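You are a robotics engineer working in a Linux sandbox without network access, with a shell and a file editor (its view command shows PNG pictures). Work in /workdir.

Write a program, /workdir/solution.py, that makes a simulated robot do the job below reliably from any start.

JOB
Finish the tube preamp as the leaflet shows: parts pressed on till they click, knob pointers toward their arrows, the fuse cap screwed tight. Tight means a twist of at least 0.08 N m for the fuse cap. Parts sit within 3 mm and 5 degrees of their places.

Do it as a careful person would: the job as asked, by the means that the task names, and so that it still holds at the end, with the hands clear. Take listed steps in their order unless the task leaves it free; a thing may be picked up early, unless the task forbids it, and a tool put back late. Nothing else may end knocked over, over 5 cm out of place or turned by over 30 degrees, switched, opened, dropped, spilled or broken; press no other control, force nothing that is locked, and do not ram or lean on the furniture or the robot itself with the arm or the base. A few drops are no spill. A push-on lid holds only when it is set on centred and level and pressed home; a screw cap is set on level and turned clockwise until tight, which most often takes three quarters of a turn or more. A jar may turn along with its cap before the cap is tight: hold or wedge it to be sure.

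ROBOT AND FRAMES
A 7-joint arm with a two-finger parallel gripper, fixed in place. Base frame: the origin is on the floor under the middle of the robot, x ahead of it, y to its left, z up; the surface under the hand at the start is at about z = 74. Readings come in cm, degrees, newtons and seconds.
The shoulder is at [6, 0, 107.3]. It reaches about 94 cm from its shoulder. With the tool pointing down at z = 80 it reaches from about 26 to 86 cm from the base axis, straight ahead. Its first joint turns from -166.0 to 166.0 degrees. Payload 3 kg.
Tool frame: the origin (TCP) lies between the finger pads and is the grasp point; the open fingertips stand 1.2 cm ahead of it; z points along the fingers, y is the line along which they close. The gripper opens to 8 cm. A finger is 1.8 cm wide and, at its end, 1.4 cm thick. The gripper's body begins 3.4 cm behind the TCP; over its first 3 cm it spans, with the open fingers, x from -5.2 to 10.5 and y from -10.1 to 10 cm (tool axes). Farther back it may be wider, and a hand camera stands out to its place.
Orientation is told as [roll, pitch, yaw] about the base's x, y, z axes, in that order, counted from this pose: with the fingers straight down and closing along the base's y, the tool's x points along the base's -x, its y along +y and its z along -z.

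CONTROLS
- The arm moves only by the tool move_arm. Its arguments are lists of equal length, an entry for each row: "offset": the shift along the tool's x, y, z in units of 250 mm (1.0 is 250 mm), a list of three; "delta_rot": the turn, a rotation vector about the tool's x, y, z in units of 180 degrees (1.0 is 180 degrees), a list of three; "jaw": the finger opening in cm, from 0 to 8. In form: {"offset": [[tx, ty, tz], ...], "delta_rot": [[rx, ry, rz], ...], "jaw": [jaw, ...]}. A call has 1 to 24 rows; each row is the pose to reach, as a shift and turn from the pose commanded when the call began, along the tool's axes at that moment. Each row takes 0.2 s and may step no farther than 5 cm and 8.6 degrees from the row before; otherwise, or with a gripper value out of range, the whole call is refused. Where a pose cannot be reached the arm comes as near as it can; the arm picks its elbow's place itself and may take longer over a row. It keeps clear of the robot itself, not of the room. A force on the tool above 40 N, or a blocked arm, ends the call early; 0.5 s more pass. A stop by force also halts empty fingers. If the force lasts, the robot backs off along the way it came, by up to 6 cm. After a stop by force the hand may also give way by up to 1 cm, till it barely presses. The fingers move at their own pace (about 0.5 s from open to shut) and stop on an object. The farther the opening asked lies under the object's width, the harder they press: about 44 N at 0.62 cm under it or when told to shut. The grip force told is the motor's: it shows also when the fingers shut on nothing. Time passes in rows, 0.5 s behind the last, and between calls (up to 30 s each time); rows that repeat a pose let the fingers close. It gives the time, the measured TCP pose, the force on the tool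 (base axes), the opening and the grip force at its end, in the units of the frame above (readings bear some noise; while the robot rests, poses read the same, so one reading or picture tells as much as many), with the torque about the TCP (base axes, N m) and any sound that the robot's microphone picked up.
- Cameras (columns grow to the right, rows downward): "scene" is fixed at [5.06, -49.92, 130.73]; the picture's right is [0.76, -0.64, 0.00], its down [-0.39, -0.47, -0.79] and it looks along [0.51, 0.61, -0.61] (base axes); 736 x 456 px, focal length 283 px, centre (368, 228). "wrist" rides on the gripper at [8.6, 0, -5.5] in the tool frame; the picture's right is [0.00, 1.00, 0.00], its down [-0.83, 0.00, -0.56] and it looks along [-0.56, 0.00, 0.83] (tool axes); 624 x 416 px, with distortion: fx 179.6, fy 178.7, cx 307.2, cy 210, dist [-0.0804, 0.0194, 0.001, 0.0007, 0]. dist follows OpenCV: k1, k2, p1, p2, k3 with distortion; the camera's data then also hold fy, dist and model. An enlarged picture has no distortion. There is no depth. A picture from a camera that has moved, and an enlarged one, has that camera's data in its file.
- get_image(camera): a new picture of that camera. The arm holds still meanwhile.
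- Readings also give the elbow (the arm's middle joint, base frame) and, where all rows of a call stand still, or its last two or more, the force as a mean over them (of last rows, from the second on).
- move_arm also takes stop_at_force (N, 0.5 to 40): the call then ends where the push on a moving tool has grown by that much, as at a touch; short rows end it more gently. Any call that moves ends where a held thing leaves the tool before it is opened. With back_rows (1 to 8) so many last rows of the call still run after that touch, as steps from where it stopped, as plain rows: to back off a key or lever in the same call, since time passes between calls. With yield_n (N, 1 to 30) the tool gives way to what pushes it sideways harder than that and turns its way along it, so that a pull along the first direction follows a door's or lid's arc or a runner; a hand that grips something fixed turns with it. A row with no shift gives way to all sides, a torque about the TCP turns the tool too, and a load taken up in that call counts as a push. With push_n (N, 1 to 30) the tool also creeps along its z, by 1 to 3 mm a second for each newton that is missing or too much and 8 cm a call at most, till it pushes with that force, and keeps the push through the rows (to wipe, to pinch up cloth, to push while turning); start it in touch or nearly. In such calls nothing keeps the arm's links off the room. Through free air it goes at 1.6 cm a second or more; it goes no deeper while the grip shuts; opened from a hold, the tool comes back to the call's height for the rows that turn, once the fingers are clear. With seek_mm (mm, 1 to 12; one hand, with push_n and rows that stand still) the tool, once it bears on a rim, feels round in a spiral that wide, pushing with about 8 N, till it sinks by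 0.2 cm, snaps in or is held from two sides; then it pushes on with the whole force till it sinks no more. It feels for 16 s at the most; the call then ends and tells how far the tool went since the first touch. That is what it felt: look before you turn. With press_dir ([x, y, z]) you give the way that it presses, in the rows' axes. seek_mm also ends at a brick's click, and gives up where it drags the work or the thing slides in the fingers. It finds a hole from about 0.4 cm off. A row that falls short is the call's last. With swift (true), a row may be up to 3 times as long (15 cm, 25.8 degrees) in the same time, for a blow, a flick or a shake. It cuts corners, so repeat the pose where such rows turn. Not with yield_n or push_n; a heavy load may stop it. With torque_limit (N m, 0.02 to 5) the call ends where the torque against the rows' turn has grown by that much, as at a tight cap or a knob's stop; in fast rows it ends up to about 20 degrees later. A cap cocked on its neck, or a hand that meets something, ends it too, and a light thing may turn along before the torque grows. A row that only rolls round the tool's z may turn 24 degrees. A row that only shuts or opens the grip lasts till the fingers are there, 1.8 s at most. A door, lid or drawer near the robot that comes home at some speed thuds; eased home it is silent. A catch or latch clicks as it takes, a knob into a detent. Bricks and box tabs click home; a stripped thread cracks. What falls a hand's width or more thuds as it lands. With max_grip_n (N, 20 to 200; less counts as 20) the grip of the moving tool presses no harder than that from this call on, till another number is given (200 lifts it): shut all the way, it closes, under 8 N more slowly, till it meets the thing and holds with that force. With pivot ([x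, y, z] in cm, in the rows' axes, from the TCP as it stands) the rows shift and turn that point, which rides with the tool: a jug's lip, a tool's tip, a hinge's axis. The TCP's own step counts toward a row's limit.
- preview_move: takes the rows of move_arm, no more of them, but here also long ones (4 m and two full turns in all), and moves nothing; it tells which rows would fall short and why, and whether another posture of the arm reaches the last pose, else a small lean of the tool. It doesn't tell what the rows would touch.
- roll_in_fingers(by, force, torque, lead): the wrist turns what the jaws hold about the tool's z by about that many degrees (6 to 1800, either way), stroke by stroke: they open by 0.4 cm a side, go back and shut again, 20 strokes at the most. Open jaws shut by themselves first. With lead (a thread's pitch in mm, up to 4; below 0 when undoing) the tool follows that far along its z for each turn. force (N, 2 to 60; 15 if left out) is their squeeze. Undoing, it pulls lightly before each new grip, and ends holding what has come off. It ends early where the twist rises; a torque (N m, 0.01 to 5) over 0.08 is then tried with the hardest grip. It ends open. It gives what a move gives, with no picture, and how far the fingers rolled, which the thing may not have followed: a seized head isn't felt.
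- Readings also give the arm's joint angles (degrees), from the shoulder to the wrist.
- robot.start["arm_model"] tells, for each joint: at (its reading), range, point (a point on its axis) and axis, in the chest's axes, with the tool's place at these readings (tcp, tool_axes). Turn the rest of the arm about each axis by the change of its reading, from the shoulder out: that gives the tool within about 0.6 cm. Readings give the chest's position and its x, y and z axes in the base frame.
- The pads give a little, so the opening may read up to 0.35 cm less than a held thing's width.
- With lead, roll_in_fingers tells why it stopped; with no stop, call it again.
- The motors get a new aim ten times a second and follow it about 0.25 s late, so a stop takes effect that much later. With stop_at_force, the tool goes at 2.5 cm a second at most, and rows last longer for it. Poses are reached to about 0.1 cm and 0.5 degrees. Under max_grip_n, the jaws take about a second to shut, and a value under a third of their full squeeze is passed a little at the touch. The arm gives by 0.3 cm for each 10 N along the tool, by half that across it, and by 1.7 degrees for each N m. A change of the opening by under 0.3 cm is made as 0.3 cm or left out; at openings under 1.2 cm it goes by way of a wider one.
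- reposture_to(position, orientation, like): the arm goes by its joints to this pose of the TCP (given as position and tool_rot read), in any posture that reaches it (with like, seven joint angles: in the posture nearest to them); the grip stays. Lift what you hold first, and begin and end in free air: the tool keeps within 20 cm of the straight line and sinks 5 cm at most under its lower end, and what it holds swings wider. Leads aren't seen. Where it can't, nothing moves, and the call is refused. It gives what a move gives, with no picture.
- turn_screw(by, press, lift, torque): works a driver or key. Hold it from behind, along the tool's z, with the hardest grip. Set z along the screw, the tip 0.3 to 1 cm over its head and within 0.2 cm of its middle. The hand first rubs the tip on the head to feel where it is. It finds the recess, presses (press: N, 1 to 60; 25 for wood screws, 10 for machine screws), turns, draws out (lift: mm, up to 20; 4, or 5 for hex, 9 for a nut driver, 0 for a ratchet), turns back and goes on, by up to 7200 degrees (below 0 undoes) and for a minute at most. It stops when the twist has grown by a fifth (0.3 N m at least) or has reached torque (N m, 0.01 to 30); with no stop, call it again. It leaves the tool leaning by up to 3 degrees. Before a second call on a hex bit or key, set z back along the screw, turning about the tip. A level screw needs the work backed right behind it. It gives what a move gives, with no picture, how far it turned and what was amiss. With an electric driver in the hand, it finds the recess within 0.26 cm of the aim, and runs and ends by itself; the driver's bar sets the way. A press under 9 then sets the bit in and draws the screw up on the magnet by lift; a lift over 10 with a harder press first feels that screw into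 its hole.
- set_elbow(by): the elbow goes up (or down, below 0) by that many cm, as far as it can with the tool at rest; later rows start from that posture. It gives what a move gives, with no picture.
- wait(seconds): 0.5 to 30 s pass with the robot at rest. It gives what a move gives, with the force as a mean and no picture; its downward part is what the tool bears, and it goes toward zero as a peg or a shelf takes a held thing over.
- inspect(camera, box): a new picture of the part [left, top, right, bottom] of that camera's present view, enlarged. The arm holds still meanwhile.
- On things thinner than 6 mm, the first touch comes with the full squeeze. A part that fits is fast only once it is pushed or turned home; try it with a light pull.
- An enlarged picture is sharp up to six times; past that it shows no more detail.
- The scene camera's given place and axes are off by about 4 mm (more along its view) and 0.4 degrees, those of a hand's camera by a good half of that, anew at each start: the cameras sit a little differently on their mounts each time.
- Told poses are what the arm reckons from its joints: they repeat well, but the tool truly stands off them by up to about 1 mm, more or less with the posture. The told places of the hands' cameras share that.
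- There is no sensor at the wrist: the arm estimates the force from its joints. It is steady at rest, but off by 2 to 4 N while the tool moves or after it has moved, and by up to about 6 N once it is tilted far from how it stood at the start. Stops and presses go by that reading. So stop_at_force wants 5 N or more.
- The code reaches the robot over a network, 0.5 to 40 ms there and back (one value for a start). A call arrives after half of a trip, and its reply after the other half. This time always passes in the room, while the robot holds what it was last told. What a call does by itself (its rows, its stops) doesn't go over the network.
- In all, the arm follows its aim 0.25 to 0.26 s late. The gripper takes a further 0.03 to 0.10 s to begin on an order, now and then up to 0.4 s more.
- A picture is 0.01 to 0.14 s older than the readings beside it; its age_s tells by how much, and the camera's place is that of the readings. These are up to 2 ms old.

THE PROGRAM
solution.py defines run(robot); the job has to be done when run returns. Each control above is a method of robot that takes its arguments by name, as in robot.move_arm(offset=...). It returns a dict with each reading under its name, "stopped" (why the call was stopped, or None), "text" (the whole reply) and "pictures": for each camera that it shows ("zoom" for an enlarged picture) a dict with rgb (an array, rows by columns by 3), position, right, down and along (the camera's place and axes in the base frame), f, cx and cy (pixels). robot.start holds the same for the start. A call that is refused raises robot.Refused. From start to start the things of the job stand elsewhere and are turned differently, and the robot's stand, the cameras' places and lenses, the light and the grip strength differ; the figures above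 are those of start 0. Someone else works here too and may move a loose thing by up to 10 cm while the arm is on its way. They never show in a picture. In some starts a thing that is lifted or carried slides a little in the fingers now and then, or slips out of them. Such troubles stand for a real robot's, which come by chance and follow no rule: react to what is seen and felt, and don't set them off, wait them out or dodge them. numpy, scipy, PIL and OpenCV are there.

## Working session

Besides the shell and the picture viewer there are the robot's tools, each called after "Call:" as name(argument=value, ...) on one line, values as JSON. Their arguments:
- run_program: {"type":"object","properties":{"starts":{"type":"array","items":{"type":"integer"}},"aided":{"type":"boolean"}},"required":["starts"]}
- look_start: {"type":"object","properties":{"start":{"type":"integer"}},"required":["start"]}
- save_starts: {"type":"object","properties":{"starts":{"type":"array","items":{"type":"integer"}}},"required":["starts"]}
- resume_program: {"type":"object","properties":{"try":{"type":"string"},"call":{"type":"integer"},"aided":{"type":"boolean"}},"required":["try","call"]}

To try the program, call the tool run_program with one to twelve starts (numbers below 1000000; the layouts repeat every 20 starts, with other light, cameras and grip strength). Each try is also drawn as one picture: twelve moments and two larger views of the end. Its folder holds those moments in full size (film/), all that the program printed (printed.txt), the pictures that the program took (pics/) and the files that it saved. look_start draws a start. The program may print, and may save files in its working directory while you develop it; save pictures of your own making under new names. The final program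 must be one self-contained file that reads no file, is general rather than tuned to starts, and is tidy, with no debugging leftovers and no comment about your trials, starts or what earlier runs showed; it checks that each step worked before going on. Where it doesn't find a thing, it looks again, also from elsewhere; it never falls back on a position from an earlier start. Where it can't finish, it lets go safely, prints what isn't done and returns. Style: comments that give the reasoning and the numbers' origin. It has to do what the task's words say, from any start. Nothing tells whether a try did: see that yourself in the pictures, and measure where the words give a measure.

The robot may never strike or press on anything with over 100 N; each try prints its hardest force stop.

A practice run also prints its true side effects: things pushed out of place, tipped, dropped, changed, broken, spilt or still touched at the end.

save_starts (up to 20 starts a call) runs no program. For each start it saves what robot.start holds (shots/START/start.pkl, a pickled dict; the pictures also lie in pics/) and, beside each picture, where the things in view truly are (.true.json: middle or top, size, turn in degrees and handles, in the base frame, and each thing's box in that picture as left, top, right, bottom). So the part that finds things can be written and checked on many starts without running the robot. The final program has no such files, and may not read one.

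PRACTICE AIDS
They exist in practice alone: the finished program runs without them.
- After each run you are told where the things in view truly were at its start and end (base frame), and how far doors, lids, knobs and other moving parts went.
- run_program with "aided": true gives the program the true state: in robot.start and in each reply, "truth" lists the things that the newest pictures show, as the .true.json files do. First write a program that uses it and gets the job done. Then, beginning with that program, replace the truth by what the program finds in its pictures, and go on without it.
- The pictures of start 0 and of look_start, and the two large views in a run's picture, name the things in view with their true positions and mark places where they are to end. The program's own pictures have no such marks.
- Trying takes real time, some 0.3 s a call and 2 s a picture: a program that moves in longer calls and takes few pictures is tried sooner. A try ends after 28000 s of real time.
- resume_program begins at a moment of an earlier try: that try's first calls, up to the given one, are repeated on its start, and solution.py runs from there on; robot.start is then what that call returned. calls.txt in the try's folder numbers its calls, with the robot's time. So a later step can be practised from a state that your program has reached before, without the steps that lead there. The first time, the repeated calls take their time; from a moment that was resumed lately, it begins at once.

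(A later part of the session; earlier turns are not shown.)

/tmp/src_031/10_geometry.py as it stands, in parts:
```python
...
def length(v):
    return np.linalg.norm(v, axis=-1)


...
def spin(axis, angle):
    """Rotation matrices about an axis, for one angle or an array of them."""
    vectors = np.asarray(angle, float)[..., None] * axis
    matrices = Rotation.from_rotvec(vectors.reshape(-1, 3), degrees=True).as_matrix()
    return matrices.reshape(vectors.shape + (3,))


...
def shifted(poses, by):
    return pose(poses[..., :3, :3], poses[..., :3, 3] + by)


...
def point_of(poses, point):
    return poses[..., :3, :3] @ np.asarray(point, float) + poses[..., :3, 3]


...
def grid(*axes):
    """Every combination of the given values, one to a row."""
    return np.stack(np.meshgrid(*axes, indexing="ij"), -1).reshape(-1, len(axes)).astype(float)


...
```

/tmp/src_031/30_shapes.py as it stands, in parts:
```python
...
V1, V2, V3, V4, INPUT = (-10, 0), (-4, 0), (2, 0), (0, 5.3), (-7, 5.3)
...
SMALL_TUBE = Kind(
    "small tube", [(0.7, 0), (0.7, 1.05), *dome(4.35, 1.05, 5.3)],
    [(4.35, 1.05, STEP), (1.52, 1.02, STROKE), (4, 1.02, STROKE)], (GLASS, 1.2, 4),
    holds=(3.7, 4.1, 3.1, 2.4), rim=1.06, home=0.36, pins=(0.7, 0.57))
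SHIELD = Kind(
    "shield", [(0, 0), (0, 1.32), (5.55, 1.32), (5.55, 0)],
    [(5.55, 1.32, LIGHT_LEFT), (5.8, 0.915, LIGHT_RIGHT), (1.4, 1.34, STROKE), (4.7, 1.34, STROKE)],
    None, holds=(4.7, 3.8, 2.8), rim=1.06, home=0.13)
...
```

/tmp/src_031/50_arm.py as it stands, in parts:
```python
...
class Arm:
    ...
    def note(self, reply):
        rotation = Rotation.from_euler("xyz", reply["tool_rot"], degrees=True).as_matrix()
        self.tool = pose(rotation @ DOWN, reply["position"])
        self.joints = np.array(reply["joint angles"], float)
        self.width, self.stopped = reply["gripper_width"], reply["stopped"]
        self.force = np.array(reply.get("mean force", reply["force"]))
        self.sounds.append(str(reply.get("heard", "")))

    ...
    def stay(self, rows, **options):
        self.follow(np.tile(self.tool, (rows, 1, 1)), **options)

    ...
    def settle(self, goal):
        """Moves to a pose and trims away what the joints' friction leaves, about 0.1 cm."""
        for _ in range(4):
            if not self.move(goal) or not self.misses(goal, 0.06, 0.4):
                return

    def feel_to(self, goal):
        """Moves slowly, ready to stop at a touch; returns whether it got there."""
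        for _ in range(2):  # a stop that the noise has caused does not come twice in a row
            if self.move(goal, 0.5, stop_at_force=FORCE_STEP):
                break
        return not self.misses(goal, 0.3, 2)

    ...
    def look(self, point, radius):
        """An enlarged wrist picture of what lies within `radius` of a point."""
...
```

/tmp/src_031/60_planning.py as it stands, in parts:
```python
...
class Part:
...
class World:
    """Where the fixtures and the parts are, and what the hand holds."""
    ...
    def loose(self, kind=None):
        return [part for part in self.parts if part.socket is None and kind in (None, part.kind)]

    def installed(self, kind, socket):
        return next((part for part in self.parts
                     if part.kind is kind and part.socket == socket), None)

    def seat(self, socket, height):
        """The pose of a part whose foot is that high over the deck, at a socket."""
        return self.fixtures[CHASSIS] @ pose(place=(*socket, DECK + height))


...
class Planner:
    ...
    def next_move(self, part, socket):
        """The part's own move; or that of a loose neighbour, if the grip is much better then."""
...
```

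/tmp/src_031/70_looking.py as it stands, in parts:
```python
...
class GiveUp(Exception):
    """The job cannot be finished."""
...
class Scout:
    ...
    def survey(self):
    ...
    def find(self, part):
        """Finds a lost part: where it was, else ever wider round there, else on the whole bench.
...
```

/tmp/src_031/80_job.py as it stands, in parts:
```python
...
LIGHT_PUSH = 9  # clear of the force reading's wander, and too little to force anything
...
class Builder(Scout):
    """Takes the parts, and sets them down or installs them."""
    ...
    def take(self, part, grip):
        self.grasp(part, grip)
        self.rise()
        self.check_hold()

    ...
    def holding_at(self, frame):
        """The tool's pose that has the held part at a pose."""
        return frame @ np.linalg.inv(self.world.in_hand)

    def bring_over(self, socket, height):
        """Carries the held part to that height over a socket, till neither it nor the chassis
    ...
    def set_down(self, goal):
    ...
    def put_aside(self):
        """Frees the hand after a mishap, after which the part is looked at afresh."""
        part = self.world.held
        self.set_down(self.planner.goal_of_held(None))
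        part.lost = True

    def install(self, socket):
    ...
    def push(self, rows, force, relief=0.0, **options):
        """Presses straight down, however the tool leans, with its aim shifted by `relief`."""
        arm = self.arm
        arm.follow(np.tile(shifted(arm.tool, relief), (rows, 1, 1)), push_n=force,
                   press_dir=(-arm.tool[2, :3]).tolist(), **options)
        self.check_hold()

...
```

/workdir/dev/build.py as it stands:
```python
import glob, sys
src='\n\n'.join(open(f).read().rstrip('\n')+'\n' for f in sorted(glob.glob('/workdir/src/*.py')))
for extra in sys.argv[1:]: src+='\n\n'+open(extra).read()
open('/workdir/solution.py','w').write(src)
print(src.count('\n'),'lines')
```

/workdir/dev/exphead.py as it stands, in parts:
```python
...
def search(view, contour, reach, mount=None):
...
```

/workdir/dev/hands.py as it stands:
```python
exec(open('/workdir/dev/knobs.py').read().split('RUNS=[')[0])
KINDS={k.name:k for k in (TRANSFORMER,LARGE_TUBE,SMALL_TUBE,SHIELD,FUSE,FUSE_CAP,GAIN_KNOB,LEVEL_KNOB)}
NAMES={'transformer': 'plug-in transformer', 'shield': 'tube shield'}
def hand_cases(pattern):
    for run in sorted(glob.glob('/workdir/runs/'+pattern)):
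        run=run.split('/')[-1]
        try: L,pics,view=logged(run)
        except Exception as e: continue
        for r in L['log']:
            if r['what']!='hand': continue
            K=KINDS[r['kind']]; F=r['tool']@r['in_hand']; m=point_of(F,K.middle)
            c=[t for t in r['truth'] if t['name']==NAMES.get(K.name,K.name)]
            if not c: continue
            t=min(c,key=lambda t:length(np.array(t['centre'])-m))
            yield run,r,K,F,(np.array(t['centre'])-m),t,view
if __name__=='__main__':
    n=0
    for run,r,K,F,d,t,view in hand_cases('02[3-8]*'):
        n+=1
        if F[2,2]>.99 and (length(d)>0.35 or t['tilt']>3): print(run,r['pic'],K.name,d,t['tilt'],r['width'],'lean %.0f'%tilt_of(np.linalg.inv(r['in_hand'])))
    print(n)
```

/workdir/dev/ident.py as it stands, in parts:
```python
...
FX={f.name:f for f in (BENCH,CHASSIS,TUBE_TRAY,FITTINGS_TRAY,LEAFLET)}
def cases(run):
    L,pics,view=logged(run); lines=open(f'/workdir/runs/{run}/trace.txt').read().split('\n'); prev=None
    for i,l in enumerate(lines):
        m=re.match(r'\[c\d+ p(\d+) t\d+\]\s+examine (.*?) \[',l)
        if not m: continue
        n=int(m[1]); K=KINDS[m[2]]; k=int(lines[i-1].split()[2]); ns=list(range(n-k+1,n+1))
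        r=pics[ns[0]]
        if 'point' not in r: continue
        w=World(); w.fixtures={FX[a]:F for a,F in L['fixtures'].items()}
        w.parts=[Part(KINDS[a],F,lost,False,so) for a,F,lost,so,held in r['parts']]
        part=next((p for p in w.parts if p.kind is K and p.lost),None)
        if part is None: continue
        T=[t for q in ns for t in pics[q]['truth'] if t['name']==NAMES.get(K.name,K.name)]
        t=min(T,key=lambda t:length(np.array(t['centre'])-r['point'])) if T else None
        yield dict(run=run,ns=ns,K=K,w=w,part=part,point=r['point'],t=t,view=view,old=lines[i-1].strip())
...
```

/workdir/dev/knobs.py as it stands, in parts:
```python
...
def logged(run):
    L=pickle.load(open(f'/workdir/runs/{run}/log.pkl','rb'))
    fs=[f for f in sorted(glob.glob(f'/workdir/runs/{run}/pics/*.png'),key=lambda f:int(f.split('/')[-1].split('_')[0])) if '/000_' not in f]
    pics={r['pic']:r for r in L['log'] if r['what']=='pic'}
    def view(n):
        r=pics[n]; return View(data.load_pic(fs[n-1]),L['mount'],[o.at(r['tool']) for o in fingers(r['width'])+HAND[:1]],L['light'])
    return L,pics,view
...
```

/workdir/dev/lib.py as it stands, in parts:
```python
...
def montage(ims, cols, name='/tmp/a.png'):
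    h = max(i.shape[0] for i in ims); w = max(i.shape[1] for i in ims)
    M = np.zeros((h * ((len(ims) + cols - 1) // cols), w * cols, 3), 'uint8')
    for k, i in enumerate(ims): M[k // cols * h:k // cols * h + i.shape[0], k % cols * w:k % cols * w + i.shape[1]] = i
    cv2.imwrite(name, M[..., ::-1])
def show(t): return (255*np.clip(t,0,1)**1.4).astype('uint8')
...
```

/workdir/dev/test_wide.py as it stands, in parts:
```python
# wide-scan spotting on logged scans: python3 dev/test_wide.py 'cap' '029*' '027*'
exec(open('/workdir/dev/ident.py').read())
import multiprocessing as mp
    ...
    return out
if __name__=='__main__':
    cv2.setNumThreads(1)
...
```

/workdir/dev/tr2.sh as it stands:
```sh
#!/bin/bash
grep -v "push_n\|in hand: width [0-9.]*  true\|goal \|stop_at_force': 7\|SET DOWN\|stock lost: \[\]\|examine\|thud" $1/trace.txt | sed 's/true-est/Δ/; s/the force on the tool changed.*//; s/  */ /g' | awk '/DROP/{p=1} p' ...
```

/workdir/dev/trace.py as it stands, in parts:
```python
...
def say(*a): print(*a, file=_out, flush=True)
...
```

```bash
cd /workdir; grep -E "^ +\. (41[3-9]|42[0-4]) " runs/031_start58/trace.txt | cut -c1-260; grep -c pop runs/03*/trace.txt | grep -v ":0"; cat > /tmp/t.py <<'EOF'
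exec(open('/workdir/dev/ident.py').read())
# for every install: where the tool was at the first push, against the estimated socket, and at the snap
for run in sorted(glob.glob('/workdir/runs/03[01]*')):
    L=pickle.load(open(run+'/log.pkl','rb')); C=L['fixtures']['chassis']; out=[]
    T=open(run+'/trace.txt').read()
    for blk in T.split('TAKE ')[1:]:
        if not blk.startswith('shield') or 'INSTALL' not in blk: continue
        so=eval(re.search(r'INSTALL (\(.*?\))',blk)[1]); g=point_of(C,(*so,0))[:2]
        P=[(np.array(eval(m[1])),float(m[2])) for m in re.finditer(r"'push_n'.*?\} (\[.*?\]) foot ([\d.]+)",blk)]
        d=np.array(re.findall(r'in hand.*true-est \[(.*?)\]',blk)[-1].split(),float)
        out.append('%s%s+%s>%s'%('SEEK%d '%blk.count('seek') if 'seek' in blk else '',np.round(P[0][0][:2]-g,2),d[:2],np.round(P[-2][0][:2]-g,2)))
    print(run[-2:],' | '.join(out).replace('  ',' '))
EOF
python3 /tmp/t.py
```

```text
     . 413  {'push_n': 9} [49.77, 49.34, 85.34] foot 80.63 F [-0.54, -0.31, 1.26] w 2.63   
     . 414  {'push_n': 9} [49.81, 49.36, 84.55] foot 79.84 F [-2.42, -1.81, 5.31] w 2.63   
     . 415  {'push_n': 9} [49.81, 49.36, 84.54] foot 79.83 F [-3.97, -2.93, 8.9] w 2.63   
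     . 416  {'push_n': 9, 'seek_mm': 4} [49.84, 49.37, 84.54] foot 79.83 F [-3.66, -3.0, 9.01] w 2.63 stopped in row 3: it sank and bears again, or is held from two sides; the commanded pose i  
     . 417  {'push_n': 9} [49.86, 49.39, 84.53] foot 79.82 F [-2.91, -4.36, 8.29] w 2.63   
     . 418  {'push_n': 9, 'seek_mm': 4} [49.85, 49.43, 84.5] foot 79.79 F [-2.23, -3.99, 8.3] w 2.63 stopped in row 3: it sank and bears again, or is held from two sides; the commanded pose i pop 
     . 419  {'push_n': 9} [49.85, 49.42, 84.5] foot 79.79 F [-2.8, -3.17, 8.26] w 2.63  snap 
     . 420  {'push_n': 9, 'seek_mm': 4} [49.66, 49.36, 83.77] foot 79.06 F [-1.07, -0.97, 7.66] w 2.63 stopped in row 3: it sank and bears again, or is held from two sides; the commanded pose i pop 
runs/031_start58/trace.txt:2
40 [ 0.  -0.02]+[0.06 0.07]>[ 0.06 -0.03] | [ 0.01 -0.05]+[-0.  -0.01]>[ 0.05 -0.02] | [-0.06 -0.16]+[0.06 0.01]>[-0.01 -0.12]
41 [0.07 0.05]+[ 0.06 -0. ]>[0.08 0.05] | [-0.02 -0.02]+[0.05 0.04]>[ 0.02 -0.02] | [-0.01 0.06]+[0.03 0.05]>[-0.01 0.07]
42 [0.11 0.02]+[-0.01 -0.05]>[0.11 0.03] | [ 0.05 -0.03]+[0.05 0.09]>[ 0.06 -0.03] | [ 0.01 -0.01]+[0.02 0.08]>[-0.01 -0.01]
43 SEEK1 [ 0.03 -0.05]+[-0.05 -0.01]>[0.05 0.1 ] | [-0.09 0. ]+[-0.05 0.04]>[0.04 0.04] | [ 0.01 -0. ]+[0.01 0.04]>[ 0.01 -0.01]
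46 [0.02 0.04]+[0.1 0.03]>[ 0.09 -0.02] | [ 0.04 -0.05]+[-0.01 -0.04]>[ 0.08 -0.05] | [ 0.03 -0. ]+[ 0.  -0.02]>[ 0.16 -0.02]
54 SEEK1 [ 0.05 -0.03]+[ 0.09 -0.01]>[-0.01 0.01] | [-0.05 -0.03]+[0.  0.04]>[ 0.03 -0.02] | [0.07 0. ]+[-0.03 0.07]>[ 0.08 -0.01]
55 [0.02 0.01]+[-0.07 0.03]>[0.02 0.01] | [ 0.01 -0.04]+[0.07 0.04]>[ 0.01 -0.04] | [ 0.03 -0. ]+[-0.08 0.08]>[ 0.03 -0. ]
57 [ 0.  -0.03]+[-0.01 0.02]>[ 0.04 -0. ] | [ 0.05 -0.01]+[-0.02 0.09]>[ 0.05 -0.03] | [ 0.03 -0.11]+[-0.06 0.1 ]>[ 0.04 -0.1 ]
44 [0.06 0.07]+[-0.07 0.12]>[0.08 0.05] | [ 0.04 -0.1 ]+[-0.18 0.14]>[ 0.07 -0.01] | [-0.04 0.09]+[-0.05 0.14]>[0.01 0.1 ]
45 [0.06 0. ]+[-0.04 0.14]>[0.05 0.01] | [0.04 0.07]+[-0.06 0.05]>[0.04 0.08] | [-0.04 0.02]+[-0.04 -0.01]>[-0.03 0.02]
47 [0.14 0.14]+[0.08 0.03]>[0.18 0.15] | [ 0.11 -0.04]+[ 0.08 -0.01]>[ 0.12 -0.04] | [0.09 0.02]+[-0.02 -0.06]>[0.16 0. ]
48 [-0.05 0.04]+[0.13 0.02]>[0.03 0.09] | [0.  0.01]+[-0.03 0.08]>[ 0.07 -0. ] | SEEK3 [ 0.09 -0.01]+[ 0.1 -0.06]>[-0.22 -0.12] | [0.05 0.03]+[-0.1  0.06]>[0.06 0.04]
49 [-0.02 0.05]+[-0.1  0.06]>[0.05 0.08] | [0.07 0.06]+[0.01 0.09]>[0.12 0.05] | [ 0.09 -0.05]+[0.01 0.04]>[ 0.09 -0.05]
50 [0.04 0.03]+[ 0.01 -0.07]>[0.05 0.03] | [0.04 0.03]+[ 0.02 -0.05]>[0.06 0.03] | SEEK2 [ 0.15 -0.07]+[-0.  -0.03]>[-0.17 0.08]
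51 [0.01 0.05]+[0.04 0.07]>[0.02 0.07] | [0.07 0.04]+[0.02 0.04]>[0.07 0.05] | [ 0.1 -0.02]+[-0.03 0.03]>[ 0.11 -0.01]
52 [0.02 0.08]+[0.06 0.07]>[0.06 0.05] | [0.02 0. ]+[0.05 0.04]>[0.04 0.06] | [ 0.08 -0.02]+[0.04 0.03]>[0.11 0. ]
53 [ 0.13 -0.03]+[-0.04 0.09]>[ 0.16 -0.04] | [ 0.07 -0.02]+[-0.03 0.09]>[ 0.07 -0.02] | [-0.  -0.02]+[-0.03 0.09]>[-0.  -0.02]
56 [ 0.04 -0.01]+[-0.06 -0.01]>[0.08 0. ] | [ 0.06 -0.01]+[-0.  -0.03]>[ 0.04 -0.01] | [0.12 0.03]+[0.02 0.04]>[0.16 0.02]
58 SEEK3 [0.05 0.01]+[ 0.13 -0.02]>[0.13 0.09] | [0.04 0.03]+[-0.08 -0.2 ]>[0.11 0.08] | [ 0.04 -0.03]+[ 0.06 -0.01]>[ 0.07 -0.02] | [-0.05 -0.07]+[-0.03 -0.07]>[-0.01 -0.06]
59 [0.01 0.01]+[-0.02 0.01]>[0.06 0.08] | [-0.02 0.03]+[-0.08 0.03]>[0.01 0.09] | SEEK1 [-0.04 0.07]+[-0.09 0.2 ]>[ 0.03 -0.17]
```

```bash
cd /workdir
cat > dev/exp_shield.py <<'EOF'
# ---- development only: how the shield behaves round the tube
def _work(self):
    arm, world = self.arm, self.world
    self.survey()
    while not world.installed(SMALL_TUBE, V2):
        part = max(world.loose(SMALL_TUBE), key=lambda p: p.upright)
        if part.lost: self.find(part)
        move = self.planner.next_move(part, V2); self.take(move.part, move.grip)
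        self.install(V2) if move.socket else self.set_down(move.goal)
    move = self.planner.next_move(world.loose(SHIELD)[0], V2); self.take(move.part, move.grip)
    goal = self.bring_over(V2, 7.1)
    at = lambda h, d=(0, 0): self.holding_at(shifted(goal, h * Z + goal[:3, :3] @ np.r_[d, 0]))
    height = lambda: (arm.tool @ world.in_hand - goal)[2, 3]
    arm.feel_to(at(6.2)); arm.settle(at(6.1)); arm.feel_to(at(1.2)); arm.settle(at(1.2))
    R = arm.tool[:3, :3]
    # which offsets go in
    for way in (R[:, 0], -R[:, 0], R[:, 1], -R[:, 1]):
        out = []
        for d in (0.08, 0.16, 0.24):
            arm.settle(shifted(at(1.2), d * way)); arm.stay(3); off = (arm.tool - at(1.2))[:3, 3] @ R; f = arm.force @ R
            arm.move(shifted(arm.tool, -0.7 * Z), 0.25, stop_at_force=6); arm.stay(2)
            out.append('%s F%s h%.2f' % (off[:2], np.round(f[:2], 1), height())); arm.move(shifted(arm.tool, (1.2 - height()) * Z))
        say('IN', ' | '.join(out))
    # sideways stiffness, and when the tube pops
    for top in (0.4, 0.8):
      for way in (R[:, 0], -R[:, 0], R[:, 1], -R[:, 1]):
        arm.settle(at(1.2)); out = []; since = len(arm.sounds)
        for k in range(int(top / 0.08)):
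            arm.robot.move_arm(offset=[(0.08 * way @ R / 25).tolist()] * 1, delta_rot=[[0, 0, 0]], jaw=[0.0]); arm.note(arm.robot.wait(seconds=0.5))
            out.append('%.2f:%.1f' % ((arm.tool - at(1.2))[:3, 3] @ way, arm.force @ way))
        say('SIDE', ' '.join(out))
    raise GiveUp('end')
Builder.work = _work
Builder.withdraw = lambda self: None
EOF
python3 dev/build.py dev/trace.py dev/exp_shield.py
```

```text
2202 lines
```

Call:
run_program(starts=[43,47], aided=true)

```text
start 43: the program ran to its end; ended at 430 s after 413 calls; force stops 0; side effects: pa shield0 is still touched; picture: runs/032_start43/film.png
truly, at the start (base frame, cm): preamp chassis middle [55.7, 9.7, 78.9], turned -95.0 degrees; small tube middle [72.5, 28.9, 75.5], turned 170.0 degrees; small tube middle [63.5, 36.5, 77.8], turned -90.0 degrees; small tube middle [76.4, 23.2, 75.1], turned -101.0 degrees; tube shield middle [56.5, 29.8, 77.2], turned -90.0 degrees; tube shield middle [63.5, 29.8, 77.2], turned -90.0 degrees; tube shield middle [70.3, 29.8, 77.2], turned -89.0 degrees; large tube middle [71.6, -19.9, 78.9], turned -92.0 degrees; plug-in transformer middle [71.8, -13.3, 77.9], turned -92.0 degrees; gain knob middle [64.3, -13.1, 75.5], turned -92.0 degrees; level knob middle [57.3, -12.9, 75.5], turned -92.0 degrees; fuse cap middle [63.1, -19.6, 76.1], turned -92.0 degrees; fittings tray middle [64.2, -16.3, 74.9], turned -92.0 degrees; tube tray middle [64.0, 33.0, 74.9], turned -90.0 degrees
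truly, at the end (base frame, cm): preamp chassis middle [55.7, 9.7, 78.9], turned -95.0 degrees; small tube middle [72.5, 28.9, 75.6], turned 170.0 degrees; small tube middle [56.1, 13.8, 82.1], turned 84.0 degrees; small tube middle [76.4, 23.2, 75.1], turned -101.0 degrees; tube shield middle [56.0, 14.0, 83.0], turned 90.0 degrees; tube shield middle [63.5, 29.8, 77.2], turned -90.0 degrees; tube shield middle [70.3, 29.8, 77.2], turned -89.0 degrees; large tube middle [71.6, -19.9, 78.9], turned -92.0 degrees; plug-in transformer middle [71.8, -13.3, 77.9], turned -92.0 degrees; gain knob middle [64.3, -13.1, 75.5], turned -92.0 degrees; level knob middle [57.3, -12.9, 75.5], turned -92.0 degrees; fuse cap middle [63.1, -19.6, 76.1], turned -92.0 degrees; tube tray middle [64.0, 33.0, 74.9], turned -90.0 degrees; fittings tray middle [64.2, -16.3, 74.9], turned -92.0 degrees; preamp leaflet middle [90.4, 8.5, 87.3], turned -88.0 degrees; red plug middle [83.7, 43.0, 75.1], turned -90.0 degrees
Stopping: end.
Not installed: transformer, large tube, small tube, small tube, shield, shield, shield, fuse, fuse cap, gain knob, level knob

start 47: the program ran to its end; ended at 386 s after 379 calls; force stops 0; side effects: pa shield0 is still touched; picture: runs/032_start47/film.png
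truly, at the start (base frame, cm): preamp chassis middle [66.3, 17.9, 78.9], turned -1.0 degrees; fuse middle [54.5, -10.1, 76.1], turned -91.0 degrees; small tube middle [56.5, 46.5, 77.8], turned -90.0 degrees; small tube middle [75.7, 37.4, 76.0], turned 101.0 degrees; small tube middle [65.4, 57.9, 75.1], turned 101.0 degrees; tube shield middle [56.5, 39.8, 77.2], turned -90.0 degrees; tube shield middle [63.5, 39.8, 77.2], turned -90.0 degrees; tube shield middle [70.5, 39.8, 77.2], turned -90.0 degrees; large tube middle [70.4, -10.4, 78.9], turned -91.0 degrees; plug-in transformer middle [70.6, -3.8, 77.9], turned -91.0 degrees; gain knob middle [63.1, -3.7, 75.5], turned -91.0 degrees; level knob middle [56.1, -3.5, 75.5], turned -91.0 degrees; fuse cap middle [62.0, -10.3, 76.1], turned -91.0 degrees; tube tray middle [64.0, 43.0, 74.9], turned -90.0 degrees
truly, at the end (base frame, cm): preamp chassis middle [66.3, 17.9, 78.9], turned -1.0 degrees; fuse middle [54.5, -10.1, 76.1], turned -91.0 degrees; small tube middle [62.3, 18.1, 82.0], turned 126.0 degrees; small tube middle [75.7, 37.4, 76.0], turned 101.0 degrees; small tube middle [65.4, 57.9, 75.1], turned 101.0 degrees; tube shield middle [62.2, 18.3, 82.9], turned -82.0 degrees; tube shield middle [63.5, 39.8, 77.2], turned -90.0 degrees; tube shield middle [70.5, 39.8, 77.2], turned -90.0 degrees; large tube middle [70.4, -10.4, 78.9], turned -91.0 degrees; plug-in transformer middle [70.6, -3.8, 77.9], turned -91.0 degrees; gain knob middle [63.1, -3.7, 75.5], turned -91.0 degrees; level knob middle [56.1, -3.5, 75.5], turned -91.0 degrees; fuse cap middle [62.0, -10.3, 76.1], turned -91.0 degrees; fittings tray middle [63.0, -6.9, 74.9], turned -91.0 degrees; tube tray middle [64.0, 43.0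, 74.9], turned -90.0 degrees; preamp leaflet middle [92.3, 18.8, 87.3], turned -92.0 degrees
Stopping: end.
Not installed: transformer, large tube, small tube, small tube, shield, shield, shield, fuse, fuse cap, gain knob, level knob
```

```bash
cd /workdir; for s in 43 47; do grep -E "^IN|^SIDE|pop|snap|Error|line" runs/032_start$s/trace.txt | cut -c1-220; done
```

```text
     . 151  {'push_n': 20} [56.12, 13.67, 82.89] foot 79.27 F [-5.15, -1.42, 19.06] w 2.01  snap 
IN [ 0.1  -0.02] F[-2.2  0.4] h0.57 | [ 0.06 -0.01] F[-0.5  1.4] h0.55 | [ 0.25 -0.01] F[-3.2  2.3] h0.91
     . 219  {} [55.87, 13.59, 84.86] foot 80.23 F [4.0, 0.2, 0.6] w 2.56  pop 
IN [-0.07  0.01] F[-0.7  0.9] h0.91 | [-0.12  0.01] F[ 1.5 -0.9] h0.91 | [-0.26 -0.03] F[5.3 1.9] h0.93
IN [-0.02  0.06] F[-0.6  0. ] h0.50 | [0.01 0.18] F[-1.2  0.1] h0.89 | [0.03 0.25] F[-1.9 -2.6] h0.89
IN [-0.02 -0.02] F[-0.7  0.5] h0.56 | [-0.01 -0.15] F[-1.1 -1.3] h0.86 | [ 0.06 -0.28] F[-1.9  2.3] h0.88
SIDE 0.10:-1.0 0.17:-1.4 0.25:-1.7 0.29:-3.7 0.30:-4.3
SIDE 0.09:0.4 0.09:0.4 0.22:0.1 0.27:-2.5 0.27:-3.0
SIDE 0.03:0.2 0.17:-0.6 0.17:-0.6 0.24:-2.7 0.26:-3.4
SIDE 0.06:0.3 0.14:0.1 0.26:-1.3 0.29:-3.8 0.31:-4.5
SIDE -0.00:-0.4 0.15:-0.1 0.24:-0.9 0.24:-0.9 0.30:-2.7 0.32:-3.8 0.35:-5.4 0.43:-6.2 0.53:-7.0 0.57:-7.2
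SIDE 0.02:-2.6 0.02:-2.5 0.07:-4.7 0.15:-4.8 0.20:-5.0 0.32:-6.2 0.38:-6.6 0.42:-6.7 0.52:-6.6 0.57:-7.0
SIDE 0.02:-1.1 0.03:-1.4 0.03:-2.3 0.12:-3.6 0.21:-3.7 0.21:-3.7 0.24:-5.2 0.28:-8.3 0.28:-8.2 0.32:-9.2
SIDE 0.03:-1.2 0.03:-1.2 0.07:-2.1 0.11:-2.1 0.21:-2.4 0.21:-2.4 0.26:-5.8 0.27:-6.4 0.31:-6.7 0.35:-9.0
     . 124  {'push_n': 16} [62.27, 18.03, 83.04] foot 79.28 F [-4.84, -0.63, 15.26] w 2.02  snap 
IN [0.06 0.01] F[0.8 1.3] h0.51 | [0.12 0.04] F[0.8 0.2] h0.92 | [ 0.25 -0.01] F[-3.1  1.2] h0.90
     . 187  {} [62.01, 17.98, 84.84] foot 80.12 F [3.6, 1.5, -1.0] w 2.63  pop 
IN [-0.09  0.02] F[ 2.3 -0.8] h0.93 | [-0.13 -0.01] F[4.2 0. ] h0.93 | [-0.28 -0.01] F[ 3.6 -1. ] h0.92
IN [0.08 0.12] F[0.4 0.4] h0.45 | [0.04 0.08] F[0.9 0.7] h0.91 | [-0.01  0.22] F[ 0.2 -1.2] h0.89
IN [ 0.04 -0.07] F[0.  0.3] h0.55 | [ 0.01 -0.18] F[1.  0.7] h0.93 | [-0.01 -0.23] F[-0.   2.1] h0.90
SIDE 0.09:0.0 0.20:0.5 0.29:-1.3 0.32:-2.9 0.33:-2.9
SIDE 0.08:-1.1 0.17:-1.0 0.25:-3.6 0.25:-3.6 0.28:-4.7
SIDE 0.11:1.2 0.17:0.3 0.21:-1.4 0.24:-2.7 0.26:-4.2
SIDE 0.05:-0.3 0.13:-0.3 0.13:-0.3 0.31:-2.5 0.33:-4.1
SIDE 0.04:0.9 0.10:0.5 0.21:0.7 0.25:-0.5 0.27:-2.3 0.34:-5.6 0.35:-4.9 0.44:-5.1 0.49:-5.4 0.63:-5.0
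SIDE 0.02:-5.9 0.20:-6.2 0.22:-5.4 0.29:-6.6 0.38:-6.4 0.45:-6.4 0.52:-7.2 0.57:-6.9 0.67:-6.8 0.70:-6.4
SIDE 0.01:-0.9 0.08:-1.4 0.15:-2.4 0.15:-2.5 0.21:-3.2 0.22:-3.9 0.26:-5.6 0.29:-5.5 0.32:-8.0 0.33:-8.2
SIDE 0.06:-1.3 0.12:-1.1 0.19:-2.9 0.22:-4.1 0.23:-4.0 0.26:-5.8 0.28:-7.4 0.31:-7.6 0.34:-8.9 0.37:-8.8
```

```bash
cd /workdir
cat > dev/exp_shield2.py <<'EOF'
# ---- development only: pictures of the shield on the socket's rim
def _work(self):
    arm, world = self.arm, self.world
    self.survey(); R_ = []
    for socket in (V1, V2):
        while not world.installed(SMALL_TUBE, socket):
            part = max(world.loose(SMALL_TUBE), key=lambda p: p.upright)
            if part.lost: self.find(part)
            try:
                move = self.planner.next_move(part, socket); self.take(move.part, move.grip)
                self.install(socket) if move.socket else self.set_down(move.goal)
            except Trouble: pass
    for socket in (V1, V2):
        while not world.held:
            try:
                part = world.loose(SHIELD)[0]
                if part.lost: self.find(part)
                move = self.planner.next_move(part, socket); self.take(move.part, move.grip)
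            except Trouble: pass
        goal = self.bring_over(socket, 7.1)
        at = lambda h: self.holding_at(shifted(goal, h * Z))
        height = lambda: (arm.tool @ world.in_hand - goal)[2, 3]
        arm.feel_to(at(6.2)); arm.settle(at(6.1)); arm.feel_to(at(1.2)); arm.settle(at(1.2))
        R = arm.tool[:3, :3]
        for r, turns in ((0, [0]), (0.09, range(0, 360, 60)), (0.15, range(30, 360, 45))):
            for turn in turns:
                arm.move(shifted(at(1.2), r * R @ spin(Z, turn) @ X)); arm.move(shifted(at(1.05), r * R @ spin(Z, turn) @ X))
                self.push(4, LIGHT_PUSH); h = height()
                if h > 0.7: self.look(world.seat(socket, 1.2)[:3, 3], 3.5)
                R_.append(dict(socket=socket, h=h, pic=_T['pics'] if h > 0.7 else None, tool=arm.tool, in_hand=world.in_hand, goal=goal, force=arm.force, off=(arm.tool @ world.in_hand - goal)[:3, 3] @ R))
                say('RIM', R_[-1]['off'][:2], 'h %.2f' % h, R_[-1]['pic'])
                arm.move(shifted(arm.tool, (1.2 - h) * Z))
        arm.move(at(7.1), 0.5)
        try: self.install(socket)
        except Trouble:
            if world.held: self.put_aside()
        _pk.dump(R_, open('rim.pkl', 'wb'))
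    raise GiveUp('end')
Builder.work = _work
EOF
python3 dev/build.py dev/trace.py dev/exp_shield2.py
```

```text
2207 lines
```

Call:
run_program(starts=[43,47,58,48], aided=true)

```text
start 43: the program ran to its end; ended at 536 s after 461 calls; force stops 0; side effects: none; picture: runs/033_start43/film.png
truly, at the start (base frame, cm): preamp chassis middle [55.7, 9.7, 78.9], turned -95.0 degrees; small tube middle [72.5, 28.9, 75.5], turned 170.0 degrees; small tube middle [63.5, 36.5, 77.8], turned -90.0 degrees; small tube middle [76.4, 23.2, 75.1], turned -101.0 degrees; tube shield middle [56.5, 29.8, 77.2], turned -90.0 degrees; tube shield middle [63.5, 29.8, 77.2], turned -90.0 degrees; tube shield middle [70.3, 29.8, 77.2], turned -89.0 degrees; large tube middle [71.6, -19.9, 78.9], turned -92.0 degrees; plug-in transformer middle [71.8, -13.3, 77.9], turned -92.0 degrees; gain knob middle [64.3, -13.1, 75.5], turned -92.0 degrees; level knob middle [57.3, -12.9, 75.5], turned -92.0 degrees; fuse cap middle [63.1, -19.6, 76.1], turned -92.0 degrees; fittings tray middle [64.2, -16.3, 74.9], turned -92.0 degrees; tube tray middle [64.0, 33.0, 74.9], turned -90.0 degrees
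truly, at the end (base frame, cm): preamp chassis middle [55.7, 9.7, 78.9], turned -95.0 degrees; fuse middle [55.6, -19.4, 76.1], turned -92.0 degrees; small tube middle [56.1, 13.7, 81.8], turned -101.0 degrees; small tube middle [56.6, 19.6, 81.9], turned 109.0 degrees; small tube middle [76.4, 23.2, 75.1], turned -101.0 degrees; tube shield middle [56.6, 19.6, 81.7], turned -105.0 degrees; tube shield middle [56.1, 13.7, 81.7], turned 50.0 degrees; tube shield middle [41.1, 36.0, 76.7], turned -35.0 degrees; large tube middle [71.6, -19.9, 78.9], turned -92.0 degrees; plug-in transformer middle [71.8, -13.3, 77.9], turned -92.0 degrees; gain knob middle [64.3, -13.1, 75.5], turned -92.0 degrees; level knob middle [57.3, -12.9, 75.5], turned -92.0 degrees; fuse cap middle [63.1, -19.6, 76.1], turned -92.0 degrees; tube tray middle [64.0, 33.0, 74.9], turned -90.0 degrees; preamp leaflet middle [90.4, 8.5, 87.3], turned -88.0 degrees; fittings tray middle [64.2, -16.3, 74.9], turned -92.0 degrees
Stopping: end.
Not installed: transformer, large tube, small tube, shield, fuse, fuse cap, gain knob, level knob

start 47: the program ran to its end; ended at 518 s after 455 calls; force stops 0; side effects: none; picture: runs/033_start47/film.png
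truly, at the start (base frame, cm): preamp chassis middle [66.3, 17.9, 78.9], turned -1.0 degrees; fuse middle [54.5, -10.1, 76.1], turned -91.0 degrees; small tube middle [56.5, 46.5, 77.8], turned -90.0 degrees; small tube middle [75.7, 37.4, 76.0], turned 101.0 degrees; small tube middle [65.4, 57.9, 75.1], turned 101.0 degrees; tube shield middle [56.5, 39.8, 77.2], turned -90.0 degrees; tube shield middle [63.5, 39.8, 77.2], turned -90.0 degrees; tube shield middle [70.5, 39.8, 77.2], turned -90.0 degrees; large tube middle [70.4, -10.4, 78.9], turned -91.0 degrees; plug-in transformer middle [70.6, -3.8, 77.9], turned -91.0 degrees; gain knob middle [63.1, -3.7, 75.5], turned -91.0 degrees; level knob middle [56.1, -3.5, 75.5], turned -91.0 degrees; fuse cap middle [62.0, -10.3, 76.1], turned -91.0 degrees; tube tray middle [64.0, 43.0, 74.9], turned -90.0 degrees
truly, at the end (base frame, cm): preamp chassis middle [66.3, 17.9, 78.9], turned -1.0 degrees; small tube middle [56.3, 18.1, 81.9], turned -85.0 degrees; small tube middle [62.3, 18.0, 81.8], turned -71.0 degrees; small tube middle [65.4, 57.9, 75.1], turned 101.0 degrees; tube shield middle [56.3, 18.1, 81.7], turned -82.0 degrees; tube shield middle [62.3, 18.0, 81.7], turned -30.0 degrees; tube shield middle [70.5, 39.8, 77.2], turned -90.0 degrees; large tube middle [70.4, -10.4, 78.9], turned -91.0 degrees; plug-in transformer middle [70.6, -3.8, 77.9], turned -91.0 degrees; gain knob middle [63.1, -3.7, 75.5], turned -91.0 degrees; level knob middle [56.1, -3.5, 75.5], turned -91.0 degrees; fuse cap middle [62.0, -10.3, 76.1], turned -91.0 degrees; preamp leaflet middle [92.3, 18.8, 87.3], turned -92.0 degrees; fittings tray middle [63.0, -6.9, 74.9], turned -91.0 degrees; tube tray middle [64.0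, 43.0, 74.9], turned -90.0 degrees; green plug middle [83.7, -8.0, 75.1], turned -90.0 degrees
Stopping: end.
Not installed: transformer, large tube, small tube, shield, fuse, fuse cap, gain knob, level knob

start 58: the program ran to its end; ended at 660 s after 512 calls; force stops 0; side effects: none; picture: runs/033_start58/film.png
truly, at the start (base frame, cm): preamp chassis middle [41.0, 44.4, 78.9], turned -151.0 degrees; small tube middle [18.2, 67.1, 75.9], turned -45.0 degrees; small tube middle [34.7, 77.5, 75.5], turned -155.0 degrees; small tube middle [31.2, 70.8, 75.5], turned 120.0 degrees; tube shield middle [25.9, 61.0, 77.2], turned -45.0 degrees; tube shield middle [30.9, 66.0, 77.2], turned -45.0 degrees; tube shield middle [35.8, 70.9, 77.2], turned -45.0 degrees; large tube middle [70.6, 35.5, 78.9], turned -44.0 degrees; plug-in transformer middle [65.9, 40.1, 77.9], turned -44.0 degrees; gain knob middle [60.7, 34.7, 75.5], turned -44.0 degrees; level knob middle [55.8, 29.7, 75.5], turned -44.0 degrees; fuse cap middle [64.7, 29.4, 76.1], turned -44.0 degrees; fittings tray middle [63.0, 32.5, 74.9], turned -44.0 degrees
truly, at the end (base frame, cm): preamp chassis middle [41.0, 44.4, 78.9], turned -151.0 degrees; fuse middle [59.5, 24.0, 76.1], turned -44.0 degrees; small tube middle [18.2, 67.1, 75.9], turned -45.0 degrees; small tube middle [44.6, 46.3, 81.8], turned -62.0 degrees; small tube middle [49.7, 49.2, 81.8], turned -38.0 degrees; tube shield middle [49.8, 49.2, 81.7], turned 174.0 degrees; tube shield middle [44.5, 46.3, 81.7], turned -51.0 degrees; tube shield middle [13.4, 57.4, 76.7], turned 75.0 degrees; large tube middle [70.6, 35.5, 78.9], turned -44.0 degrees; plug-in transformer middle [65.9, 40.1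, 77.9], turned -44.0 degrees; gain knob middle [60.7, 34.7, 75.5], turned -44.0 degrees; level knob middle [55.8, 29.7, 75.5], turned -44.0 degrees; fuse cap middle [64.7, 29.4, 76.1], turned -44.0 degrees; fittings tray middle [63.0, 32.5, 74.9], turned -44.0 degrees; preamp leaflet middle [66.1, 70.2, 87.3], turned -48.0 degrees; tube tray middle [29.0, 68.6, 74.9], turned -45.0 degrees
Stopping: end.
Not installed: transformer, large tube, small tube, shield, fuse, fuse cap, gain knob, level knob

start 48: the program ran to its end; ended at 788 s after 620 calls; force stops 0; side effects: none; picture: runs/033_start48/film.png
truly, at the start (base frame, cm): preamp chassis middle [59.2, 34.6, 78.9], turned -165.0 degrees; small tube middle [34.4, 47.6, 75.5], turned 50.0 degrees; small tube middle [38.1, 67.8, 75.1], turned -40.0 degrees; small tube middle [55.2, 50.3, 75.1], turned -78.0 degrees; tube shield middle [40.1, 46.9, 77.2], turned -45.0 degrees; tube shield middle [45.0, 51.8, 77.2], turned -45.0 degrees; tube shield middle [50.0, 56.8, 77.2], turned -45.0 degrees; large tube middle [84.8, 21.6, 78.9], turned -46.0 degrees; plug-in transformer middle [80.2, 26.4, 77.9], turned -46.0 degrees; gain knob middle [74.8, 21.1, 75.5], turned -46.0 degrees; level knob middle [69.8, 16.2, 75.5], turned -46.0 degrees; fuse cap middle [78.7, 15.7, 76.1], turned -46.0 degrees; fittings tray middle [77.1, 18.8, 74.9], turned -46.0 degrees
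truly, at the end (base frame, cm): preamp chassis middle [59.3, 34.6, 78.9], turned -165.0 degrees; fuse middle [73.4, 10.5, 76.1], turned -46.0 degrees; small tube middle [68.8, 37.2, 81.8], turned -135.0 degrees; small tube middle [38.1, 67.8, 75.1], turned -40.0 degrees; small tube middle [63.1, 35.6, 81.8], turned -119.0 degrees; tube shield middle [68.9, 37.2, 81.7], turned -68.0 degrees; tube shield middle [63.1, 35.6, 81.7], turned 125.0 degrees; tube shield middle [50.0, 56.8, 77.2], turned -45.0 degrees; large tube middle [84.8, 21.6, 78.9], turned -46.0 degrees; plug-in transformer middle [80.2, 26.4, 77.9], turned -46.0 degrees; gain knob middle [74.8, 21.1, 75.5], turned -46.0 degrees; level knob middle [69.8, 16.2, 75.5], turned -46.0 degrees; fuse cap middle [78.7, 15.7, 76.1], turned -46.0 degrees; preamp leaflet middle [80.0, 57.6, 87.3], turned -48.0 degrees; fittings tray middle [77.1, 18.8, 74.9], turned -46.0 degrees; tube tray middle [43.1, 54.4, 74.9], turned -45.0 degrees
Stopping: end.
Not installed: transformer, large tube, small tube, shield, fuse, fuse cap, gain knob, level knob
```

```bash
cd /workdir; for s in 43 47 58 48; do grep -E "^RIM|pop|Error|line" runs/033_start$s/trace.txt | sed 's/RIM//; s/  */ /g; s/ None//' | cut -c1-100 | tr '\n' ';'; echo; done; sed -n 1,14p dev/knobs.py
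```

```text
 [-0.06 0.05] h 0.16; [ 0.02 -0.02] h 0.17; [0.03 0.05] h 0.28; [-0.05 0.04] h 0.15; [-0.05 -0. ] h 0.16; [-0.1 -0. ] h 0.16; [ 0.04 -0.09] h 0.94 43; [0.14 0.07] h 0.93 44; [0.07 0.19] h 0.95 45; [-0.05 0.15] h 0.93 46; [-0.2 -0.07] h 0.92 47; [-0.26 -0.07] h 0.90 48; [-0.1 -0.18] h 0.94 49; [ 0.03 -0.14] h 0.93 50; . 313 {} [56.41, 19.5, 84.64] foot 79.98 F [1.7, 1.5, 1.6] w 2.64 pop ; [ 0.23 -0.14] h 0.92 51; . 318 {} [56.6, 19.67, 90.65] foot 85.99 F [-1.2, -0.7, 0.2] w 2.64 pop ; [ 0.06 -0.04] h 0.11; [ 0.04 -0.05] h 0.12; [0.05 0. ] h 0.12; [-0. 0.04] h 0.13; [-0.08 0.01] h 0.12; [-0.1 -0.09] h 0.87 57; [ 0.02 -0.03] h 0.09; [0.15 0.1 ] h 0.88 58; [0.04 0.17] h 0.89 59; [0.02 0.03] h 0.10; [-0.14 0.04] h 0.89 60; [-0.14 -0.16] h 0.88 61; [-0.06 -0.14] h 0.87 62; [ 0.18 -0.04] h 0.87 63; [0.16 0.02] h 0.86 64;
 [-0.02 -0.08] h 0.89 42; [0.17 0.04] h 0.12; [ 0.02 -0.01] h 0.90 43; [-0.06 0.03] h 0.89 44; [-0.07 0.03] h 0.87 45; [-0.05 -0.12] h 0.87 46; [ 0.06 -0.13] h 0.87 47; [ 0.17 -0. ] h 0.08; [0.04 0.13] h 0.88 48; [-0.01 0.1 ] h 0.86 49; . 283 {} [56.1, 18.0, 84.81] foot 80.09 F [4.9, 1.2, -1.7] w 2.63 pop ; [-0.15 0.09] h 0.85 50; [-0.16 -0.13] h 0.85 51; [-0.06 -0.17] h 0.86 52; [ 0.12 -0.08] h 0.06; [ 0.16 -0.05] h 0.08; [-0.1 -0.04] h 0.07; [ 0.06 -0.11] h 0.87 58; [0.07 0.04] h 0.87 59; [-0.07 -0.03] h 0.06; [-0.09 -0.01] h 0.10; [-0.04 -0.15] h 0.87 60; [ 0.03 -0.12] h 0.86 61; [0.09 0.08] h 0.85 62; [0.07 0.12] h 0.86 63; [-0.13 0.16] h 0.84 64; [-0.13 -0.01] h 0.05; [-0.11 -0.07] h 0.06; [-0.16 -0.23] h 0.82 65; [ 0.07 -0.13] h 0.85 66; [ 0.12 -0.04] h 0.82 67;
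 [ 0.08 -0.01] h 0.17; [ 0.1 -0.01] h 0.16; [0.09 0. ] h 0.16; [-0.05 -0.01] h 0.95 47; [0.01 0.01] h 0.25; [ 0.03 -0.05] h 0.16; [ 0.14 -0.1 ] h 0.94 48; [0.17 0.05] h 0.93 49; [0.05 0.17] h 0.95 50; . 335 {} [49.74, 49.19, 84.83] foot 80.07 F [0.5, 1.5, 0.0] w 2.55 pop ; [-0.12 0.09] h 0.94 51; [-0.15 0.02] h 0.92 52; . 348 {'push_n': 9} [49.6, 49.4, 84.61] foot 79.85 F [1.14, -3.77, 7.32] w 2.55 pop ; [-0.08 -0.09] h 0.92 53; . 352 {} [49.58, 49.42, 84.72] foot 79.96 F [0.8, 0.8, 1.6] w 2.55 pop ; [-0.07 -0.13] h 0.93 54; [ 0.12 -0.13] h 0.94 55; [ 0.11 -0.05] h 0.15; [-0.09 0.14] h 0.88 61; [0.03 0.03] h 0.11; [0.05 0.04] h 0.11; [-0.14 0.11] h 0.87 62; [-0.14 -0.02] h 0.88 63; [-0.04 -0.02] h 0.12; [-0.03 -0.01] h 0.12; [0.12 0.13] h 0.89 64; [-0.04 0.15] h 0.87 65; [-0.05 0.06] h 0.10; [-0.16 0.11] h 0.84 66; . 469 {} [44.78, 46.43, 84.63] foot 79.99 F [-1.7, -1.4, 0.5] w 2.63 pop ; [-0.18 -0.11] h 0.87 67; [-0.08 -0.17] h 0.88 68; [ 0.08 -0.11] h 0.88 69; [ 0.12 -0.02] h 0.88 70;
 [ 0.1 -0. ] h 0.16; [ 0.05 -0. ] h 0.18; [0.11 0.14] h 0.93 68; [0. 0.06] h 0.92 69; . 416 {} [68.68, 37.04, 86.2] foot 80.00 F [-0.3, 0.3, -0.5] w 2.55 pop ; [-0.1 0. ] h 0.90 70; [ 0.06 -0.05] h 0.15; [ 0.17 -0.1 ] h 0.95 71; [0.32 0.07] h 0.93 72; [0.02 0.19] h 0.91 73; [-0.02 0.08] h 0.90 74; . 450 {} [68.61, 37.0, 86.19] foot 79.99 F [0.6, -0.1, -1.1] w 2.55 pop ; [-0.15 0.01] h 0.13; [ 0.03 -0.17] h 0.93 75; [ 0.07 -0.08] h 0.10; [ 0.23 -0.12] h 0.12; [ 0.25 -0.05] h 0.11; [-0.02 -0. ] h 0.13; [ 0.09 -0. ] h 0.15; [-0.05 0.04] h 0.90 81; [-0. 0.03] h 0.13; [-0.15 -0.05] h 0.88 82; [-0.05 -0.03] h 0.14; [ 0.01 -0.05] h 0.11; [0.11 0.09] h 0.91 83; [-0.03 0.15] h 0.89 84; [-0.1 0.11] h 0.88 85; . 569 {'push_n': 9} [63.25, 35.78, 84.43] foot 79.78 F [-1.39, -3.07, 7.3] w 2.62 pop ; [-0.2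 0.04] h 0.86 86; [-0.15 -0.1 ] h 0.85 87; [-0.09 -0.16] h 0.89 88; [ 0.03 -0.12] h 0.94 89; [ 0.14 -0.08] h 0.90 90;
exec(open('/workdir/dev/lib.py').read())
def logged(run):
    L=pickle.load(open(f'/workdir/runs/{run}/log.pkl','rb'))
    fs=[f for f in sorted(glob.glob(f'/workdir/runs/{run}/pics/*.png'),key=lambda f:int(f.split('/')[-1].split('_')[0])) if '/000_' not in f]
    pics={r['pic']:r for r in L['log'] if r['what']=='pic'}
    def view(n):
        r=pics[n]; return View(data.load_pic(fs[n-1]),L['mount'],[o.at(r['tool']) for o in fingers(r['width'])+HAND[:1]],L['light'])
    return L,pics,view
RUNS=['023_start27','024_start23','024_start25','024_start30','024_start35','024_start36','024_start38']
def knob_cases(runs=RUNS):
    for run in runs:
        L,pics,view=logged(run); seen=set()
        for r in L['log']:
            if r['what']=='hand' and 'knob' in r['kind']:
```

```bash
cd /workdir; cat > dev/rim.py <<'EOF'
exec(open('/workdir/dev/ident.py').read())
def rim_cases():
    for run in sorted(glob.glob('/workdir/runs/0*/rim.pkl')):
        run=run.split('/')[-2]; L,pics,view=logged(run); R=pickle.load(open(f'/workdir/runs/{run}/rim.pkl','rb'))
        for so in (V1,V2):
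            rs=[r for r in R if r['socket']==so]
            # the centre that best separates the offsets that went in from those that did not
            G=grid(np.arange(-.2,.2,.005),np.arange(-.2,.2,.005)); off=np.array([r['off'][:2] for r in rs]); went=np.array([r['h']<.7 for r in rs])
            d=length(G[:,None]-off[None]); p=1/(1+np.exp((d-.1)/.02)); ll=np.log(np.where(went,p,1-p)*.96+.02).sum(1); w=np.exp(ll-ll.max()); c=w@G/w.sum()
            for r in rs:
                if r['pic']:
                    W=World(); W.fixtures={FX[a]:F for a,F in L['fixtures'].items()}
                    W.parts=[Part(KINDS[a],F,lost,False,s) for a,F,lost,s,held in pics[r['pic']]['parts']]
                    W.held=[p for p,q in zip(W.parts,pics[r['pic']]['parts']) if q[4]][0]; W.in_hand=r['in_hand']
                    yield dict(r,run=run,view=view(r['pic']),true=r['off'][:2]-c,centre=c,w=W)
if __name__=='__main__':
    C=list(rim_cases()); ims=[]; print(len(C))
    for c in C[1::9][:9]:
        v=c['view']; F=c['tool']@c['in_hand']; im=show(v.tone); im=cv2.resize(im,(480,320)); cv2.putText(im,'%s %s'%(c['run'][-2:],c['true']),(5,15),0,.5,(255,255,0)); ims.append(im)
    montage(ims,3); print(v.tone.shape)
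EOF
python3 dev/rim.py
```

```text
75
(414, 624, 3)
```

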